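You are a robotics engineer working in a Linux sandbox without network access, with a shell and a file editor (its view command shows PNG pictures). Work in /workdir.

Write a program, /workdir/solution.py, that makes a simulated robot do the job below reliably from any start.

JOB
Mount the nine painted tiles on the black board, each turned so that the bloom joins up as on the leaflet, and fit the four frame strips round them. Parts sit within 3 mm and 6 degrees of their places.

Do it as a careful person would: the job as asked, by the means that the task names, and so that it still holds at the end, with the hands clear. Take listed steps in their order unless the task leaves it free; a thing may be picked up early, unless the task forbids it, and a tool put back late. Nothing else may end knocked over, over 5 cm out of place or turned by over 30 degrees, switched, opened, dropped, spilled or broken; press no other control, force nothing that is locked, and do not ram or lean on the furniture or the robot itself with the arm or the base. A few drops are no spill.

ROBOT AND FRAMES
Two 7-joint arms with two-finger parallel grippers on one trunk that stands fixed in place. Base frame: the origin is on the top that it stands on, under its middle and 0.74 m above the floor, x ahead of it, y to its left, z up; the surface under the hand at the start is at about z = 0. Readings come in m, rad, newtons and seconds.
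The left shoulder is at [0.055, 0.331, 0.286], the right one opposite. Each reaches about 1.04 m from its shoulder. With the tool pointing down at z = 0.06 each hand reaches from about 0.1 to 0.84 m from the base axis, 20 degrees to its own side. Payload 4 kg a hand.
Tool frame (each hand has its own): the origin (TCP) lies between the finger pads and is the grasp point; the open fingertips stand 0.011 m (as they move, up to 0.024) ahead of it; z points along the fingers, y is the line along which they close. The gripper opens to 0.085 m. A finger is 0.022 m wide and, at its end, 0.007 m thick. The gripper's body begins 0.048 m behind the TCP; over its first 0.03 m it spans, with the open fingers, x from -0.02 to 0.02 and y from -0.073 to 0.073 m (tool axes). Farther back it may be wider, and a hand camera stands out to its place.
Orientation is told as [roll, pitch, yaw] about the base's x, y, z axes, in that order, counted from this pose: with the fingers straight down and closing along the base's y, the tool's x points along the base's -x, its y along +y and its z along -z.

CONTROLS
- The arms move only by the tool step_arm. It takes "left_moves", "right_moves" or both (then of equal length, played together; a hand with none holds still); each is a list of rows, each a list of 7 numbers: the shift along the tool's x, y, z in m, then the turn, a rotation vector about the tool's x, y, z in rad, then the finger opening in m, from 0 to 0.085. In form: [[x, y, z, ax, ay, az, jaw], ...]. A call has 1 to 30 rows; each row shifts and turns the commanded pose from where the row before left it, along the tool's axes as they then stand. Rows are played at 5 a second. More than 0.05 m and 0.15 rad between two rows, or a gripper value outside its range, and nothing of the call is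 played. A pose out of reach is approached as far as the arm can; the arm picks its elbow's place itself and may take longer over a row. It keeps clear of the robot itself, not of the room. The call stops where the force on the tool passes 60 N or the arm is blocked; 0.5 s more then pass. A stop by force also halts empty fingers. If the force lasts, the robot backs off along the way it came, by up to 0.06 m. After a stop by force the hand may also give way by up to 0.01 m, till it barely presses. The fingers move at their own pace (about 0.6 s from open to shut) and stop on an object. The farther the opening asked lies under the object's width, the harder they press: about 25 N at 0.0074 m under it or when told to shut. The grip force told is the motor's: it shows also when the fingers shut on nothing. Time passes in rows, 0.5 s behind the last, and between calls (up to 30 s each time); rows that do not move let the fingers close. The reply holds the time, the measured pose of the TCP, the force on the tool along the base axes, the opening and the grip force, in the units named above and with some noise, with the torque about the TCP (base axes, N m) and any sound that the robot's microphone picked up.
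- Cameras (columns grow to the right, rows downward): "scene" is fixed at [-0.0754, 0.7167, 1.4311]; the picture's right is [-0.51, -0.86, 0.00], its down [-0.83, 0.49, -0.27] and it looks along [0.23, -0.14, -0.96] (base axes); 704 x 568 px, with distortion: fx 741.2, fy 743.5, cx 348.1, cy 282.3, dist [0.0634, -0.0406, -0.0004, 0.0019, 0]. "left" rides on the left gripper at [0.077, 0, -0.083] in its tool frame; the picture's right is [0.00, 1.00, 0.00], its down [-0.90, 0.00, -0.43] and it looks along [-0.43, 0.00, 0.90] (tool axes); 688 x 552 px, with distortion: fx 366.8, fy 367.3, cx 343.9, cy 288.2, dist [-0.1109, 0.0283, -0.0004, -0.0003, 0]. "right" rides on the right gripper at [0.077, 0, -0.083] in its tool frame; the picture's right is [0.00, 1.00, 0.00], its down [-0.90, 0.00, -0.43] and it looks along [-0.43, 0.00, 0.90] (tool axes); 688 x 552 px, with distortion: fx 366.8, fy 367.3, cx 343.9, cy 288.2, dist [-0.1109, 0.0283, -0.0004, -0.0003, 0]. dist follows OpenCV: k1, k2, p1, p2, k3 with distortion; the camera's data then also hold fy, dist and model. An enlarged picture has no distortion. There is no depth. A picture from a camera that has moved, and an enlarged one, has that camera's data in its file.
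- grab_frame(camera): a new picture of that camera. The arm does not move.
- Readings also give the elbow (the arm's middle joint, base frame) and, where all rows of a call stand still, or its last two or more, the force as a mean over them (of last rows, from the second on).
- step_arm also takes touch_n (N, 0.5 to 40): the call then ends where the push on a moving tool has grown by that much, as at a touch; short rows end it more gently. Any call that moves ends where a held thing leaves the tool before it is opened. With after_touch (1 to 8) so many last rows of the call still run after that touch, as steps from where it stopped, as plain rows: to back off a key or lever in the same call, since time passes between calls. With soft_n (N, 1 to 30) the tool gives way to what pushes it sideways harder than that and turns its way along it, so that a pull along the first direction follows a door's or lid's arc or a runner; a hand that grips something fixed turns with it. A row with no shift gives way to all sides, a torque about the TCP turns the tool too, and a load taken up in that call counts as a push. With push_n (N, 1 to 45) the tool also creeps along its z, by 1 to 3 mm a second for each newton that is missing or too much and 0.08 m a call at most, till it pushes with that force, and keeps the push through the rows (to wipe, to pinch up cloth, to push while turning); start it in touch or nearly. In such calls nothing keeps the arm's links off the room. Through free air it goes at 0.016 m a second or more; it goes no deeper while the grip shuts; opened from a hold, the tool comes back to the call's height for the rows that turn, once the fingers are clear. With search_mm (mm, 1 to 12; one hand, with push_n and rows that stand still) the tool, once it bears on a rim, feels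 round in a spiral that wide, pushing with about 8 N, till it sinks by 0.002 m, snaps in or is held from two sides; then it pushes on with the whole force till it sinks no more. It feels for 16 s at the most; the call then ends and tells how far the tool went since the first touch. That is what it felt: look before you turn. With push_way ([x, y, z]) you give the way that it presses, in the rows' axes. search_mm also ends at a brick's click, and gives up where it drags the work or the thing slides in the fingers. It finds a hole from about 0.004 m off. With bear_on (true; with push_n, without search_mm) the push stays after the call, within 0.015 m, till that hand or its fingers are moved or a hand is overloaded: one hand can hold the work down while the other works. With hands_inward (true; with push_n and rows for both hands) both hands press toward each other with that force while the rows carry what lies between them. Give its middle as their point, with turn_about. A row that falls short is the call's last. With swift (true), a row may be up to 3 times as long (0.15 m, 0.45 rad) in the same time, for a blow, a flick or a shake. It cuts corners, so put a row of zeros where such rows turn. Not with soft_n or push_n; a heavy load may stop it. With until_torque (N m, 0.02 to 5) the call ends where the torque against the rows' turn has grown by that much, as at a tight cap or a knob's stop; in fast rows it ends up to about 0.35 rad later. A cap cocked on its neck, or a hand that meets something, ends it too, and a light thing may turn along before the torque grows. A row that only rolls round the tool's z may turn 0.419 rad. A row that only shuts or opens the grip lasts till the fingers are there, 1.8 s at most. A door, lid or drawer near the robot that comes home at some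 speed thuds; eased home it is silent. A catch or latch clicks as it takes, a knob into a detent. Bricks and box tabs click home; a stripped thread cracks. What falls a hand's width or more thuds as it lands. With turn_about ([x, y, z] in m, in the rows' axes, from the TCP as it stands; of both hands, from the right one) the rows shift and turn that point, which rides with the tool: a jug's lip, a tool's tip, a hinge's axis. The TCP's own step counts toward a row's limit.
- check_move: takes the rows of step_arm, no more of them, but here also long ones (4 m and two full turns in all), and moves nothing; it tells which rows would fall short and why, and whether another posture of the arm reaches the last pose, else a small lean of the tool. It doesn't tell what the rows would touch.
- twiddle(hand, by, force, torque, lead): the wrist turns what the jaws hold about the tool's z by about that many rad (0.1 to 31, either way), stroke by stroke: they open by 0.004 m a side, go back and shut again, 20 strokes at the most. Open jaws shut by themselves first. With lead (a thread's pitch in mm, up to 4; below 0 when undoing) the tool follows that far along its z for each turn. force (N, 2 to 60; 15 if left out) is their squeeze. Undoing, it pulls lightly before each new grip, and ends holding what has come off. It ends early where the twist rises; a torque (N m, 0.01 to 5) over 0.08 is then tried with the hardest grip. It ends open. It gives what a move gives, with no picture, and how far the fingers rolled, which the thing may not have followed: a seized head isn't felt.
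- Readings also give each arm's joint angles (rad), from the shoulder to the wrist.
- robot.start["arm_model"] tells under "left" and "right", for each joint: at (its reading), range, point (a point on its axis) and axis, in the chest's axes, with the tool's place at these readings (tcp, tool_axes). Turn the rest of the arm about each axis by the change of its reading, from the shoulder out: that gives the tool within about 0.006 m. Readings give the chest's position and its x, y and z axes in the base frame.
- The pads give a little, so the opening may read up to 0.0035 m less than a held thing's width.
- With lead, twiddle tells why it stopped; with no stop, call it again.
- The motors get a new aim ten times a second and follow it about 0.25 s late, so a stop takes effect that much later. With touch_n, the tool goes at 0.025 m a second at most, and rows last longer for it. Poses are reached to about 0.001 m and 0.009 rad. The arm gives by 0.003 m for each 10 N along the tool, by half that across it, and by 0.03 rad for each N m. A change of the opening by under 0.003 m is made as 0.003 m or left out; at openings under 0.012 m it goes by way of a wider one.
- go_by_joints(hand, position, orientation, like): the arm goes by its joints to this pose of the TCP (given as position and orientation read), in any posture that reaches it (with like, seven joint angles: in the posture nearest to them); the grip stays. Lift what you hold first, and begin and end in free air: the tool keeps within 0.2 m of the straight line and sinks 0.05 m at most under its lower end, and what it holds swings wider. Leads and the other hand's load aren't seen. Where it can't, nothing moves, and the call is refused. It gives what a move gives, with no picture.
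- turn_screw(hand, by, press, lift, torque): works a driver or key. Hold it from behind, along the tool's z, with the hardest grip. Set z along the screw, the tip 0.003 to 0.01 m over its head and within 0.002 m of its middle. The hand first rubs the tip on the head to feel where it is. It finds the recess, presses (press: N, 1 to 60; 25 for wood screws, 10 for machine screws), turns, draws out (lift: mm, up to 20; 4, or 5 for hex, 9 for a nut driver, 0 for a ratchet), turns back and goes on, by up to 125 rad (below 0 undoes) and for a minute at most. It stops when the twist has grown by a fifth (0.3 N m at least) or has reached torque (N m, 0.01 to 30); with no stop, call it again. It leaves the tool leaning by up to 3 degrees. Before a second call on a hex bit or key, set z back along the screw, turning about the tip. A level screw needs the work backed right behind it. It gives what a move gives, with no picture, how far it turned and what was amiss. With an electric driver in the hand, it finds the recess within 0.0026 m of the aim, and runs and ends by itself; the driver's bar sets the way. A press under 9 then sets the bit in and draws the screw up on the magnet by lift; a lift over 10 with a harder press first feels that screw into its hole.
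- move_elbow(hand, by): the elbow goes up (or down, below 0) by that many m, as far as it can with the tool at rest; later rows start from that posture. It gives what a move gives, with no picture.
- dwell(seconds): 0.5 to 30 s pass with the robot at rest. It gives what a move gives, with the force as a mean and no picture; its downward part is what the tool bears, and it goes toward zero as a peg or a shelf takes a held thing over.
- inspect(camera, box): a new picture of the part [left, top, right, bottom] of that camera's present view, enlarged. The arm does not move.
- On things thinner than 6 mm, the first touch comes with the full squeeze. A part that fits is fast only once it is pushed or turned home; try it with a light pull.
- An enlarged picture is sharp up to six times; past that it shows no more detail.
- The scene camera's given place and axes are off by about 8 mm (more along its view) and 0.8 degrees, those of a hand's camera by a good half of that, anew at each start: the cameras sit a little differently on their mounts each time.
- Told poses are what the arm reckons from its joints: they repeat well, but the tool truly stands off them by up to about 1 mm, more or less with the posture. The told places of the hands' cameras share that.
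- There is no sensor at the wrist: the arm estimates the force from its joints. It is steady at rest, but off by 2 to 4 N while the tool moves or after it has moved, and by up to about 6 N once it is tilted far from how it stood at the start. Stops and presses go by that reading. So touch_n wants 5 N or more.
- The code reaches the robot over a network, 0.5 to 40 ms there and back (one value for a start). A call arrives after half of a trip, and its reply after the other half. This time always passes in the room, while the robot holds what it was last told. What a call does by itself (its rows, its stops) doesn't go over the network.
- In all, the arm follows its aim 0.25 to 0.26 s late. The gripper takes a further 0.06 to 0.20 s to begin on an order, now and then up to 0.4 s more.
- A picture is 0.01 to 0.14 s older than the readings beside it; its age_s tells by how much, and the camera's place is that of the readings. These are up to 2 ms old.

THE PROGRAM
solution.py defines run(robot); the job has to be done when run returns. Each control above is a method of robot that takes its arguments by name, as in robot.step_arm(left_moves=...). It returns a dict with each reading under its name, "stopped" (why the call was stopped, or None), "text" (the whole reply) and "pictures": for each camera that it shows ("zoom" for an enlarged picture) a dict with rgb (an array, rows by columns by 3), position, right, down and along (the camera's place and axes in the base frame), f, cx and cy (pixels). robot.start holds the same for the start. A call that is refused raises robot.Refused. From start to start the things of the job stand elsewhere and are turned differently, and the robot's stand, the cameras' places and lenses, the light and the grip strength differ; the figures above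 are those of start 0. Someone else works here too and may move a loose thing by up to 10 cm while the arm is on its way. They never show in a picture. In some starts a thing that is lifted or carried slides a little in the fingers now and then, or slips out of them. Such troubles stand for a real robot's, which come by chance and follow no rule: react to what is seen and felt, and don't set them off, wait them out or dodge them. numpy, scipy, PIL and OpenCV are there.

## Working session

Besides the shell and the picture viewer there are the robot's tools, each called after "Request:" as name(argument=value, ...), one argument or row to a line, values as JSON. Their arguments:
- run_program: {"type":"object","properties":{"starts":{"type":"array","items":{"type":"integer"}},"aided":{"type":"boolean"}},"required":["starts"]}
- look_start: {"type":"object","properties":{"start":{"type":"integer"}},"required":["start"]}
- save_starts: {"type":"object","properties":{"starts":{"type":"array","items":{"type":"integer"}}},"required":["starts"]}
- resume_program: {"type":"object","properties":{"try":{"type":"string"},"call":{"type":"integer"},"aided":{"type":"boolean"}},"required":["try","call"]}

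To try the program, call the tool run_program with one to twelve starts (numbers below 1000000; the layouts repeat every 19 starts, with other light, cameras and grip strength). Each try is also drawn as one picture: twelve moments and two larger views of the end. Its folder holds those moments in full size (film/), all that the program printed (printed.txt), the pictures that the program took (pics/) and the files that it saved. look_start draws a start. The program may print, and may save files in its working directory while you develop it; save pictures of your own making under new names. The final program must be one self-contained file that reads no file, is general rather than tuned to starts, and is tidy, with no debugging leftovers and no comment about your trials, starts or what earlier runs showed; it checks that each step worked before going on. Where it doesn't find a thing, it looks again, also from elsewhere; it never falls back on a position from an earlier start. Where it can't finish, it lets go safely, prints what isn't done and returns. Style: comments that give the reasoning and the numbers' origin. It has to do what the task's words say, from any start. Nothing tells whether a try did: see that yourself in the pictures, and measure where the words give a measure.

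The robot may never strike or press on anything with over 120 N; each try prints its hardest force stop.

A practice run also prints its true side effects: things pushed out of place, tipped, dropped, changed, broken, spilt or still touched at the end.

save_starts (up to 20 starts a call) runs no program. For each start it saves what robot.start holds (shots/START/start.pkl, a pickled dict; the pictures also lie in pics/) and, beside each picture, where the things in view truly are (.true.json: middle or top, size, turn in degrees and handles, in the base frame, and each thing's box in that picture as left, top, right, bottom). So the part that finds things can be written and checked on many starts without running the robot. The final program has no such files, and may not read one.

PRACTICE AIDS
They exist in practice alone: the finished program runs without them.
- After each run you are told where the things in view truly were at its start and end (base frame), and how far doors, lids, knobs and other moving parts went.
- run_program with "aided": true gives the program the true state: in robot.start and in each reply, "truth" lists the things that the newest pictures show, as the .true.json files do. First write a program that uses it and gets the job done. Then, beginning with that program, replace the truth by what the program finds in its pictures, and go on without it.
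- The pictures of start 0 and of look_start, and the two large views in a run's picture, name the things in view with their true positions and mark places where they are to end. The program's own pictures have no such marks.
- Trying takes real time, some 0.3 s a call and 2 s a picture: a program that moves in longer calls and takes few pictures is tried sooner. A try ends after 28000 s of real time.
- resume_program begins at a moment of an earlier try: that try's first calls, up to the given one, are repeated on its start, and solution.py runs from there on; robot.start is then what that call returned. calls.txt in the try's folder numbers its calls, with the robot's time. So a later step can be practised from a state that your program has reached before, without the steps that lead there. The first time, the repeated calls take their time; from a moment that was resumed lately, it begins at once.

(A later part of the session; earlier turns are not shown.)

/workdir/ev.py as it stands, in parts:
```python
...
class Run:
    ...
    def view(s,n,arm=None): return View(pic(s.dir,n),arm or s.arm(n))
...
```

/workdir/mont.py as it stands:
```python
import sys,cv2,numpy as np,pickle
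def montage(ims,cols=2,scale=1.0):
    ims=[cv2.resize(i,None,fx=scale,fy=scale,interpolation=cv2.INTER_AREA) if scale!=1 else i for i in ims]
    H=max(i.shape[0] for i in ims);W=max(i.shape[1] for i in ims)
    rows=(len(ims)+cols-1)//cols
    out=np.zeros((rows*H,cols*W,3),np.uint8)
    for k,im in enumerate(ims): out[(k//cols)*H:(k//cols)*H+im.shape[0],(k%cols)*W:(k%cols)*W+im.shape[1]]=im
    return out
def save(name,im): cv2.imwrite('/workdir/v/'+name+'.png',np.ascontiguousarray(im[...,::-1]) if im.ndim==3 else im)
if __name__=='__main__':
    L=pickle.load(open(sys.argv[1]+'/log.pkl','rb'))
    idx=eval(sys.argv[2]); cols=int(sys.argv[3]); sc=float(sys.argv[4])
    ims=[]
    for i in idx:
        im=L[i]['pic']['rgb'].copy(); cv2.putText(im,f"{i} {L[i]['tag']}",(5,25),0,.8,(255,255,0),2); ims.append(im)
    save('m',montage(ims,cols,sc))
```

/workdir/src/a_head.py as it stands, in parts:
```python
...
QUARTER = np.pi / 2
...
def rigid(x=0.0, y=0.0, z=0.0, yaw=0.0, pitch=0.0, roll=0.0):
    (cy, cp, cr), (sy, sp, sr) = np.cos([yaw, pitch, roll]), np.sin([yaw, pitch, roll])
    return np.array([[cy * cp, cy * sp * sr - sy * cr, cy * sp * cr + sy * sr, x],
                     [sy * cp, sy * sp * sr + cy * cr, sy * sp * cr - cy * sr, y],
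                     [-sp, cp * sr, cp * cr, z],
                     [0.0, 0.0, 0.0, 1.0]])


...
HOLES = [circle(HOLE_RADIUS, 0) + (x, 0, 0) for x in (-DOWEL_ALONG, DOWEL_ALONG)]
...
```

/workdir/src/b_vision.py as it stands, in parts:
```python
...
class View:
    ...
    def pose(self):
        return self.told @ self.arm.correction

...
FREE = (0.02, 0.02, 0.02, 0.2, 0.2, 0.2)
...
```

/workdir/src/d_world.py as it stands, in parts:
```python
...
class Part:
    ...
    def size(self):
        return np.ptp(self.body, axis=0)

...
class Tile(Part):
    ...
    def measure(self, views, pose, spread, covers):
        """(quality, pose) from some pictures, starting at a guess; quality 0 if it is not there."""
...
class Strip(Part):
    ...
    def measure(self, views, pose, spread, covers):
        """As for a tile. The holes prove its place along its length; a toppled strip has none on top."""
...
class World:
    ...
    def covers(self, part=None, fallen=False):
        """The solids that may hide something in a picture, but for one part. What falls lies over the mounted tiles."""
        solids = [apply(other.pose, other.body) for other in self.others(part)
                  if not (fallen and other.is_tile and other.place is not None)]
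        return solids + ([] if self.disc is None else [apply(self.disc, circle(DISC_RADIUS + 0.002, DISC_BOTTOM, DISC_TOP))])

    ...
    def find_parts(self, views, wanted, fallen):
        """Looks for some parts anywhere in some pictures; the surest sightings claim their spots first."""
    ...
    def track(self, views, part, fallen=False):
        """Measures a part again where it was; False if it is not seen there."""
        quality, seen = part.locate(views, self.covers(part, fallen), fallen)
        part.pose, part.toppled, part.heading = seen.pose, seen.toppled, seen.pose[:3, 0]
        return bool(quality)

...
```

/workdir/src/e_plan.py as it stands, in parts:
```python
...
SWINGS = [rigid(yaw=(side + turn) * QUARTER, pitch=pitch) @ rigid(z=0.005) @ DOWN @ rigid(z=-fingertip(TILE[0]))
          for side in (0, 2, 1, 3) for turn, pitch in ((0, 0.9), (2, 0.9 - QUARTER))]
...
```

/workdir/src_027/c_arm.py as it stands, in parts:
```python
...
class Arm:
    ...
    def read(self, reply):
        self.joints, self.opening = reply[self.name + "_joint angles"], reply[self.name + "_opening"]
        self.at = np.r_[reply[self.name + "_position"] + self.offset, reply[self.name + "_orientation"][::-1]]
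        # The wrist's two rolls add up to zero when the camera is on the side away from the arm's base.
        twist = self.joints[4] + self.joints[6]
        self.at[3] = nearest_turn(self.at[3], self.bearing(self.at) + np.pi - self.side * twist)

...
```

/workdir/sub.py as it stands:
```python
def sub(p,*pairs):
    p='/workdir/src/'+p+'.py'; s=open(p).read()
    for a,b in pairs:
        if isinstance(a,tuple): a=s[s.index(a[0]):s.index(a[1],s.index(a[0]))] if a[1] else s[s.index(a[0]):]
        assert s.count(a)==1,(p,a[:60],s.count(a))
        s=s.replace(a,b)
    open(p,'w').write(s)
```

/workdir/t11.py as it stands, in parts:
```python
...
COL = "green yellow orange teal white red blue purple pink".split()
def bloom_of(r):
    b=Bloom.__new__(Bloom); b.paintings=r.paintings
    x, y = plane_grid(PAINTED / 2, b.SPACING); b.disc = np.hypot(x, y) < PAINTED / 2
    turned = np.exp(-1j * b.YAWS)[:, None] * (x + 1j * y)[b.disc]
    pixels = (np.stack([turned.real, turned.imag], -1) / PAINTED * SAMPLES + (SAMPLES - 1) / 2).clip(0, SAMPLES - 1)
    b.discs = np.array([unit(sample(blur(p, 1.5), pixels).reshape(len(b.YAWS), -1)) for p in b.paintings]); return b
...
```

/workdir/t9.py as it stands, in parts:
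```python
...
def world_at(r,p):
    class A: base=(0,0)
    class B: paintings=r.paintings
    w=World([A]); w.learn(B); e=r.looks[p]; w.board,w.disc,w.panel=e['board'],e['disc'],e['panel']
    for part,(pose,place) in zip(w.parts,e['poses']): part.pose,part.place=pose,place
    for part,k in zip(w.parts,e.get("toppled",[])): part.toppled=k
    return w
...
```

View /workdir/v/m.png

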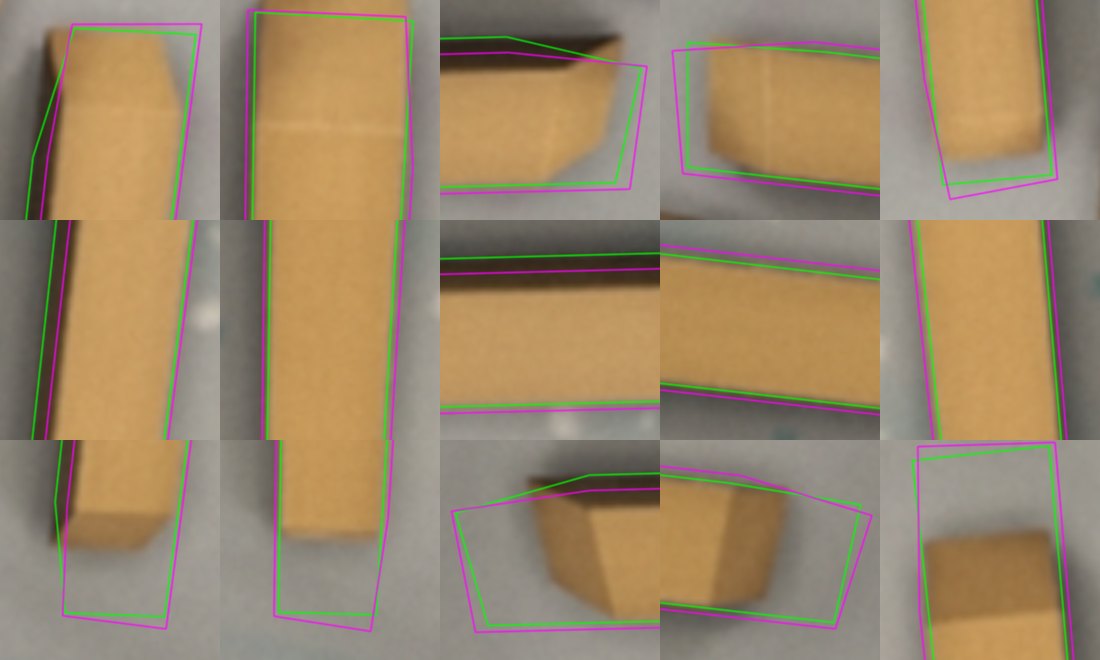

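```bash
cd /workdir && cat > t29.py <<'E'
# joint fits of strips from near-true starts under different channels
from t9 import *
from t11 import bloom_of,COL
import ev
_fp=ev.fit_pose; CH=['warm']; F=[None]
def fp(views,groups,*a,**k):
    o=_fp(views,[(CH[0],groups[0][1])]+groups[1:],*a,**k); F[0]=o[2]/np.maximum(o[1],1); return o
ev.fit_pose=fp
for key in sys.argv[1:]:
    r=Run(key); b=bloom_of(r); n=0
    for line in open(r.dir+'/dev.txt'):
        m=re.match(r'\[\d+ p(\d+) \d+s\] (sighted|found3d) (\w+) (.*)',line)
        if not m: continue
        p=int(m[1])
        if m[2]=='sighted': last=p; continue
        if 'strip' not in m[3]: continue
        n=n+1 if 'False' in m[4] else 0
        if n>5: continue
        views=[r.view(q) for q in range(last,p+1)]; out=[]
        for ch in ('warm','tan','oak'):
            CH[0]=ch
            w=world_at(r,last); w.bloom=b; k=8+int(m[3][-1]); part=w.parts[k]
            part.heading=next((e['poses'][k][0][:3,0] for e in r.ev[::-1] if e['p']<=last and e['poses'] and e['poses'][k][0] is not None),(0,0,0))
            w.find_parts(views[:1],[part],True)
            if part.pose is None: out.append('no sighting'.ljust(34)); continue
            ok=w.track(views,part,True); part.measure(views,part.pose,FREE,w.covers(part,True))
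            T=[t for q in range(last,p+1) for t in r.looks[q]['truth'] or [] if 'strip' in t['name']]
            t=min(T[::-1],key=lambda t:np.linalg.norm(part.pose[:3,3]-t['centre']))
            up=part.pose@rigid(roll=part.toppled*QUARTER); tl=np.degrees(np.arccos(min(1,abs(up[2,2]))))
            out.append(('%s %2d e%.1f dt%3.0f o%.2f h%.2f'%('ok' if ok else 'NO',part.toppled,np.linalg.norm(part.pose[:3,3]-t['centre'])*1e3,tl-min(t['tilt'],180-t['tilt']),*F[0])).ljust(34))
        print(p,*out,flush=True)
E
(python3 t29.py 028_start248 > /tmp/a.txt 2>&1 &) ; python3 t29.py 028_start245; cat /tmp/a.txt
```

```text
136 ok  0 e0.8 dt  1 o0.83 h1.00       no sighting                        ok  0 e0.5 dt  2 o0.75 h1.00      
150 ok  0 e0.7 dt  0 o1.00 h1.00       ok  0 e0.9 dt -1 o0.76 h1.00       ok  0 e0.9 dt -0 o0.76 h1.00      
163 ok  0 e1.1 dt -0 o0.99 h1.00       ok  0 e1.4 dt -0 o0.77 h1.00       ok  0 e1.0 dt  0 o0.75 h0.99      
171 ok  1 e0.5 dt -0 o0.97 h0.00       no sighting                        no sighting                       
181 ok  1 e1.4 dt -1 o0.98 h0.00       ok  1 e1.3 dt -0 o0.99 h0.00       ok  1 e1.1 dt -0 o0.98 h0.00      
188 ok  0 e0.8 dt  0 o1.00 h1.00       no sighting                        no sighting                       
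198 ok  0 e0.8 dt  1 o0.98 h1.00       ok  0 e1.1 dt  3 o0.94 h1.00       ok  0 e1.1 dt  3 o0.95 h1.00      
205 ok  0 e0.9 dt  0 o0.90 h1.00       no sighting                        ok  0 e1.2 dt  2 o0.75 h0.99      
213 ok -1 e5.6 dt-10 o0.81 h0.00       ok -1 e2.6 dt -3 o0.94 h0.00       ok -1 e2.6 dt -2 o0.92 h0.00      
223 ok  0 e0.7 dt  1 o1.00 h1.00       ok  0 e0.7 dt  1 o0.99 h1.00       ok  0 e0.7 dt  1 o0.98 h1.00      
237 ok  0 e0.5 dt  0 o1.00 h1.00       ok  0 e0.5 dt  0 o1.00 h1.00       ok  0 e0.5 dt  1 o1.00 h1.00      
244 ok  0 e1.0 dt-13 o0.91 h0.98       no sighting                        no sighting                       
249 ok  1 e0.7 dt -2 o0.91 h0.00       no sighting                        no sighting                       
254 NO  1 e4.4 dt 28 o0.51 h0.00       no sighting                        no sighting                       
260 ok -1 e3.1 dt-15 o0.80 h0.23       no sighting                        no sighting                       
266 ok -1 e2.5 dt-20 o0.78 h0.41       no sighting                        no sighting                       
120 ok  0 e1.7 dt  1 o0.98 h0.95       no sighting                        ok  0 e1.9 dt  4 o0.83 h0.77      
133 ok  0 e1.3 dt  1 o0.98 h1.00       ok  0 e0.9 dt  1 o0.64 h0.98       ok  0 e1.1 dt -0 o0.64 h1.00      
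140 ok  0 e1.6 dt  0 o0.97 h1.00       ok  0 e2.0 dt  1 o0.67 h1.00       ok  0 e1.8 dt  1 o0.68 h1.00      
153 NO  0 e1.9 dt -0 o0.22 h0.18       NO  0 e1.9 dt -0 o0.22 h0.29       NO  0 e2.0 dt -1 o0.19 h0.21      
158 ok  0 e1.1 dt -0 o0.93 h0.96       ok  0 e1.2 dt  0 o0.91 h1.00       ok  0 e1.8 dt -0 o0.87 h0.98      
```

```bash
cd /workdir && python3 - <<'E'
from sub import sub
sub('d_world',
('''        """As for a tile. The holes prove its place along its length; a toppled strip has none on top."""
        outlines = [("warm", [self.body]), ("dark", [hole + (0, 0, self.size[2] / 2) for hole in HOLES])]
        if len(views) == 1:  # which hardly tells the roll
            spread = (*spread[:5], min(spread[5], 0.03))
''','''        """As for a tile. "tan" also shows a side in deep shade, but it spreads over the black board."""
        if len(views) == 1:  # which hardly tells the roll
            return self.fit(views, "warm", pose, (*spread[:5], min(spread[5], 0.03)), covers)
        return max((self.fit(views, channel, pose @ rigid(roll=roll), spread, covers)
                    for channel in ("warm", "tan") for roll in (0, 0.5, -0.5)), key=lambda entry: entry[0])

    def fit(self, views, channel, pose, spread, covers):
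        """The holes prove its place along its length; a toppled strip has none on top."""
        outlines = [(channel, [self.body]), ("dark", [hole + (0, 0, self.size[2] / 2) for hole in HOLES])]
'''))
sub('e_plan',
('def grasps(part):','def grasps(part, depths):'),
('''(0, 0.02, -0.02, 0.04, -0.04, 0.07, -0.07),
            (0.005,) if part.toppled and not part.is_tile else (0.011, 0.005)):''','''(0, 0.02, -0.02, 0.04, -0.04, 0.07, -0.07), depths):'''),
('''    swings = [(0, swing) for swing in (SWINGS if part.toppled == 2 else SWINGS[:2])]
    grips = swings if righting and part.is_tile else grasps(part)''','''    if righting and part.is_tile:
        grips = [(0, swing) for swing in (SWINGS if part.toppled == 2 else SWINGS[:2])]
    else:
        grips = grasps(part, (0.005,) if righting else (0.011, 0.005))'''))
E
(K=strip python3 t27.py 028_start248 > /tmp/a.txt 2>&1 &) ; K=strip N=9 python3 t27.py 028_start245; cat /tmp/a.txt
cat > t30.py <<'E'
# error of the pre-grasp tile estimate in the tile's own frame, by tile
import re,glob,numpy as np,sys
COL = "green yellow orange teal white red blue purple pink".split()
for d in sorted(glob.glob('runs/01[6-9]*')+glob.glob('runs/02*')):
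    E={}; cur=None
    try: L=open(d+'/dev.txt').read().split('\n')
    except: continue
    for l in L:
        m=re.search(r'PLAN (\w+) \w+ (left|right)',l)
        if m: cur=m[1]; arm=m[2]
        m=re.search(r'track (\w+) True (?:\d )?\(([^)]*)\) true\(([^)]*)\)',l)
        if m and m[1]==cur and cur in COL and cur not in E:
            a=np.array(m[2].replace('|','').split(),float); b=np.array(m[3].replace('|','').replace('t','').split(),float)
            e=complex(*(a-b)[:2])*np.exp(-1j*np.radians(a[3])); E[cur]='%s%4.1f,%4.1f'%(arm[0],e.real,e.imag)
    if len(E)>5: print(d[5:].ljust(13),*[E.get(c,' '*10) for c in COL])
E
python3 t30.py
```

```text
136 strip1 True 0 err [ 0 -1  0] rp [-1.  1.] tilt 1 true 0 3s 12s
150 strip2 True 0 err [1 0 0] rp [0. 2.] tilt 2 true 1 3s 13s
163 strip3 True 0 err [ 0 -1  1] rp [-0. -1.] tilt 1 true 1 3s 13s
171 strip3 True 1 err [0 0 0] rp [-0.  0.] tilt 90 true 90 3s 16s
181 strip3 True 1 err [ 0 -1 -1] rp [ 1. -2.] tilt 88 true 90 3s 12s
188 strip4 True 0 err [1 0 0] rp [12. 15.] tilt 19 true 161 3s 19s
198 strip4 True 0 err [ 0 -1  0] rp [-0.  1.] tilt 1 true 180 3s 12s
205 strip4 True 0 err [ 1 -1  0] rp [ 0. -0.] tilt 1 true 180 2s 9s
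213 strip4 True -1 err [ 1 -1  2] rp [-0.  3.] tilt 87 true 90 1s 10s
223 strip3 True 0 err [-1  0  0] rp [-0.  1.] tilt 1 true 0 2s 12s
237 strip4 True 0 err [0 0 0] rp [ 0. -0.] tilt 0 true 180 2s 10s
244 strip4 True 1 err [-1  0  0] rp [ -1. -31.] tilt 59 true 118 2s 10s
249 strip4 True 1 err [-1  0  0] rp [ -0. -30.] tilt 60 true 118 1s 11s
254 strip4 True 1 err [-1  0  0] rp [ -0. -31.] tilt 59 true 118 2s 10s
260 strip4 True 1 err [ 0 -1  1] rp [ -1. -31.] tilt 59 true 118 2s 10s
266 strip4 True 1 err [ 0 -1  0] rp [ -1. -31.] tilt 59 true 118 1s 9s
272 strip4 True 1 err [ 1 -1  1] rp [ -0. -30.] tilt 60 true 118 1s 12s
277 strip4 True 1 err [ 0 -1  0] rp [ -1. -31.] tilt 59 true 118 2s 13s
282 strip4 True 1 err [ 1 -1  1] rp [ -0. -31.] tilt 59 true 118 2s 15s
287 strip4 True 1 err [ 0 -1  1] rp [ -0. -29.] tilt 61 true 118 2s 13s
120 strip2 True 0 err [0 2 0] rp [ 1. -1.] tilt 1 true 0 2s 14s
133 strip3 True 0 err [0 1 0] rp [1. 1.] tilt 2 true 1 3s 12s
140 strip3 True 0 err [0 2 0] rp [0. 1.] tilt 1 true 1 2s 12s
153 strip4 False 0 err [1 2 1] rp [14. -1.] tilt 14 true 14 2s 13s
158 strip4 True 0 err [ 1  1 -1] rp [12.  0.] tilt 12 true 12 1s 12sTraceback (most recent call last):
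  File "/workdir/t30.py", line 14, in <module>
    e=complex(*(a-b)[:2])*np.exp(-1j*np.radians(a[3])); E[cur]='%s%4.1f,%4.1f'%(arm[0],e.real,e.imag)
                ~^~
ValueError: operands could not be broadcast together with shapes (6,) (5,) 
```

```bash
cd /workdir && sed -i 's/(a-b)\[:2\]/(a[:2]-b[:2])/' t30.py && python3 t30.py
```

```text
016_start190  l-0.9, 0.2            l-0.1, 0.9 l-0.3, 0.6 l 0.0, 0.4 l-0.3, 1.0 l-0.7,-0.8 l-0.2,-0.1 l 0.6, 0.4
016_start193  l-1.3, 0.1 l-0.4, 1.4 l-0.3, 1.2 l-0.2, 1.3 r-1.9, 1.2 r-1.3,-0.0 l-1.4, 0.8 r 1.5, 1.2 l-0.0, 0.4
016_start199  l-1.2, 0.4 l-1.6, 0.9 l-1.4,-0.1 l-2.1, 0.1 l-1.1, 0.7 l-0.2, 0.0 l-2.0,-0.5 l 0.2, 0.2 l-0.3,-0.6
016_start202  l-0.7, 1.3 l-0.1, 0.5 l-1.6,-0.5 l-1.7, 0.6 l-0.9, 1.3 l 0.0, 0.2 r-0.9, 0.9 l-0.6,-1.7 l-1.0,-0.5
018_start209  l-0.7, 0.1 l-0.9, 0.8 l-0.4, 0.4 l-0.4, 0.4 l 0.1, 0.3 l 0.2, 0.6 l-1.2,-0.6 l-0.5, 0.8 l 0.7,-0.0
018_start218  l-0.7, 2.1 l 1.0, 0.5 l 0.9, 0.3 l 0.4, 0.7 l-1.0, 1.7 l-0.5, 1.5 l 0.0,-0.5 l-1.5,-0.2 l-1.2,-0.4
018_start222  l-1.2, 1.1 l-0.8, 1.2 r-0.5, 1.0 r-1.5,-0.8 l-0.5,-0.0 r 0.9, 1.3 l-1.0, 0.2 l-1.1,-0.8 r-0.7,-0.5
020_start212  l-1.0,-0.2 l-0.9, 1.9 l 0.1,-0.1 l 0.0, 0.4 r-1.5, 1.2 r-1.1, 0.2 l-1.8, 0.1 r 0.5, 0.5 l 0.7, 1.1
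020_start221  l-1.3, 1.2 l-0.7, 0.6 l-1.6, 0.6 l-0.5, 1.3 l 0.1, 0.1 l-0.3, 1.9 r 0.4,-1.4 l-1.2,-1.0 l-0.0, 0.8
020_start224  l-0.2, 0.6 r 0.4, 1.6 r-0.6, 2.0 l-1.2, 0.8 r-1.2, 2.1 r 0.5, 2.3 l-0.9,-0.0 l 0.5, 0.9 l-0.6,-0.4
020_start226  r 0.6, 1.0 l-0.1, 1.2 l-0.7, 0.7 l-1.0, 0.3 l-0.9, 0.1 r 0.3,-0.2 l-0.9, 0.3 l-0.2, 0.6 l 0.4, 0.0
028_start245  r 0.1, 1.0 l-0.2, 0.8 l-0.3,-0.0 l-1.2, 0.7 l-0.3, 0.5 r 0.7, 0.5 l-1.7, 1.1 l-0.6, 0.8 l-0.1, 0.2
028_start248  r-0.2, 0.1 r 0.6, 1.3 r 0.7, 1.7 l-1.3,-0.3 l 0.2,-0.3 l-0.5, 1.7 l-1.9, 0.3 l 0.5, 0.2 l 0.6, 0.7
```

```bash
cd /workdir && wc -l src/*.py && cat build.sh && cat src/a_head.py
```

```text
  138 src/a_head.py
  414 src/b_vision.py
  206 src/c_arm.py
  355 src/d_world.py
  213 src/e_plan.py
  375 src/f_job.py
  117 src/z_dev.py
 1818 total
#!/bin/bash
cd /workdir
{ for f in a_head b_vision c_arm d_world e_plan f_job; do cat src/$f.py; [ $f != f_job ] && printf '\n\n'; done; [ "$1" != final ] && cat src/z_dev.py && echo "OPT.update($1)"; } > solution.py
python3 -m py_compile solution.py && python3 -m pyflakes solution.py 2>/dev/null; wc -l solution.py
"""Mounts the nine bloom tiles on the black board and fits the four frame strips round them.

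1. Both hands sweep the table with their cameras, find the board and the parts, and read the
   leaflet's view FROM ABOVE, which gives each tile's painting, place and turn.
2. A hand calibrates its camera on the board before it touches anything.
3. The tiles, then the strips, are moved one by one. Each move is planned clear of all that is
   known; the part is measured again before the grasp, in the fingers, and on the board.
   A part that is not found seated afterwards simply counts as loose again.

Lengths are in m and angles in rad. A pose is a 4 x 4 matrix in the base frame, or the six
numbers x, y, z, yaw, pitch, roll.
"""
import functools
import itertools
from dataclasses import dataclass, replace

import cv2
import numpy as np
from scipy.spatial.transform import Rotation

QUARTER = np.pi / 2

# The kit, as measured with the hand cameras.
BOARD, BOARD_TOP = 0.244, 0.013
PITCH, PEG, PEG_TOP, PEG_CHAMFER = 0.066, 0.024, 0.0225, 0.0025
DOWEL_ALONG, DOWEL_OUT, DOWEL_RADIUS, DOWEL_TOP = 0.070, 0.113, 0.003, 0.035
TILE, SOCKET = np.array([0.052, 0.052, 0.020]), 0.0255
STRIP = np.array([0.242, 0.018, 0.022])
HOLE_RADIUS = 0.0038
CELLS = [(column * PITCH, row * PITCH) for row in (1, 0, -1) for column in (-1, 0, 1)]

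# The leaflet is an A3 card that leans back; its view FROM ABOVE is a square low on its right.
CARD_WIDTH, CARD_LENGTH, CARD_LEAN = 0.42, 0.30, np.radians(30)
PANEL, PANEL_HEIGHT, PANEL_RIGHT = 0.103, 0.060, 0.101

# The clock face of the kit next door lies on a rest and can overhang a strip.
DISC_RADIUS, DISC_BOTTOM, DISC_TOP, REST = 0.09, 0.045, 0.051, 0.075


# ---------------------------------------------------------------- geometry

def rigid(x=0.0, y=0.0, z=0.0, yaw=0.0, pitch=0.0, roll=0.0):
    (cy, cp, cr), (sy, sp, sr) = np.cos([yaw, pitch, roll]), np.sin([yaw, pitch, roll])
    return np.array([[cy * cp, cy * sp * sr - sy * cr, cy * sp * cr + sy * sr, x],
                     [sy * cp, sy * sp * sr + cy * cr, sy * sp * cr - cy * sr, y],
                     [-sp, cp * sr, cp * cr, z],
                     [0.0, 0.0, 0.0, 1.0]])


def numbers(pose):
    """The inverse of rigid()."""
    return np.r_[pose[:3, 3], np.arctan2(pose[1, 0], pose[0, 0]),
                 -np.arcsin(np.clip(pose[2, 0], -1, 1)), np.arctan2(pose[2, 1], pose[2, 2])]


def inverse(pose):
    return np.linalg.inv(pose)


def apply(pose, points):
    return np.asarray(points) @ pose[:3, :3].T + pose[:3, 3]


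def apart(a, b):
    """The distance and the angle between two poses."""
    cosine = (np.trace(a[:3, :3].T @ b[:3, :3]) - 1) / 2
    return np.linalg.norm(a[:3, 3] - b[:3, 3]), np.arccos(np.clip(cosine, -1, 1))


def nearest_turn(angle, to, period=2 * np.pi):
    """The angle plus as many periods as bring it closest to another."""
    return angle + period * np.round((to - angle) / period)


def corners(low, high):
    return np.array(list(itertools.product(*zip(low, high))))


def square(side, *heights):
    half = side / 2
    return np.array([(x, y, z) for x in (-half, half) for y in (-half, half) for z in heights])


def circle(radius, *heights, count=16):
    turns = np.linspace(0, 2 * np.pi, count, endpoint=False)
    return np.array([(radius * np.cos(t), radius * np.sin(t), z) for t in turns for z in heights])


def lattice(low, high, spacing):
    """Points that fill a box, its faces included."""
    axes = [np.linspace(a, b, int(np.ceil((b - a) / spacing)) + 1) for a, b in zip(low, high)]
    return np.stack(np.meshgrid(*axes), -1).reshape(-1, len(axes))


# The board's frame lies on the table under its middle, x and y as right and up on the leaflet.
# A part's frame is at its middle: a tile's axes are the board's once it is mounted, and a
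# strip's y points to its long side. Each solid below is the convex hull of its points.
SLAB = square(BOARD, 0, BOARD_TOP)
PEGS = [np.r_[square(PEG, BOARD_TOP, PEG_TOP - PEG_CHAMFER), square(PEG - 2 * PEG_CHAMFER, PEG_TOP)]
        + (x, y, 0) for x, y in CELLS]
DOWELS = [apply(rigid(yaw=k * QUARTER) @ rigid(x, DOWEL_OUT), circle(DOWEL_RADIUS, BOARD_TOP, DOWEL_TOP - 0.0005))
          for k in range(4) for x in (-DOWEL_ALONG, DOWEL_ALONG)]
TILE_BODY = corners(-TILE / 2, TILE / 2)
STRIP_BODY = np.array([(x - np.sign(x) * STRIP[1] * (y < 0), y, z) for x, y, z in corners(-STRIP / 2, STRIP / 2)])
HOLES = [circle(HOLE_RADIUS, 0) + (x, 0, 0) for x in (-DOWEL_ALONG, DOWEL_ALONG)]
TILE_PLACES = [rigid(x, y, BOARD_TOP + TILE[2] / 2) for x, y in CELLS]
STRIP_PLACES = [rigid(yaw=k * QUARTER) @ rigid(0, DOWEL_OUT, BOARD_TOP + STRIP[2] / 2) for k in range(4)]


# ---------------------------------------------------------------- the hand's shape

DOWN = np.diag([-1.0, 1.0, -1.0, 1.0])  # the tool's axes at orientation [0, 0, 0]
OPEN = 0.085
MOUNT = rigid(0.077, 0, -0.083, QUARTER, 0, np.radians(-25.5))  # the camera's told place in the tool's frame
THIN_END = 0.006  # a finger is its bare pad only over this last length


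def fingertip(opening):
    """How far the tips stand ahead of the TCP: they swing on 57 mm links, from 11 to 24.5 mm."""
    return np.sqrt(0.0571 ** 2 - (opening / 2 - 0.0055) ** 2) - 0.0325


def finger_boxes(opening):
    """Pad, backing and knuckle of both fingers: (low, high) in the tool frame."""
    y, tip = opening / 2, fingertip(opening)
    finger = [((-0.011, y, tip - 0.038), (0.011, y + 0.0065, tip)),
              ((-0.008, y, tip - 0.038), (0.008, y + 0.0135, tip - THIN_END)),
              ((-0.020, y, tip - 0.062), (0.020, y + 0.035, tip - 0.038))]
    return finger + [((a[0], -b[1], a[2]), (b[0], -a[1], b[2])) for a, b in finger]


WRIST_BOXES = [((-0.020, -0.074, -0.095), (0.020, 0.074, -0.048)),  # palm
               ((-0.040, -0.045, -0.350), (0.040, 0.045, -0.085)),  # body and wrist
               ((0.035, -0.018, -0.135), (0.100, 0.018, -0.083)),  # camera on its stalk
               ((0.035, -0.047, -0.180), (0.080, 0.047, -0.135)),  # housing behind the camera
               ((-0.060, -0.016, -0.130), (-0.035, 0.016, -0.088))]  # box opposite the camera
```

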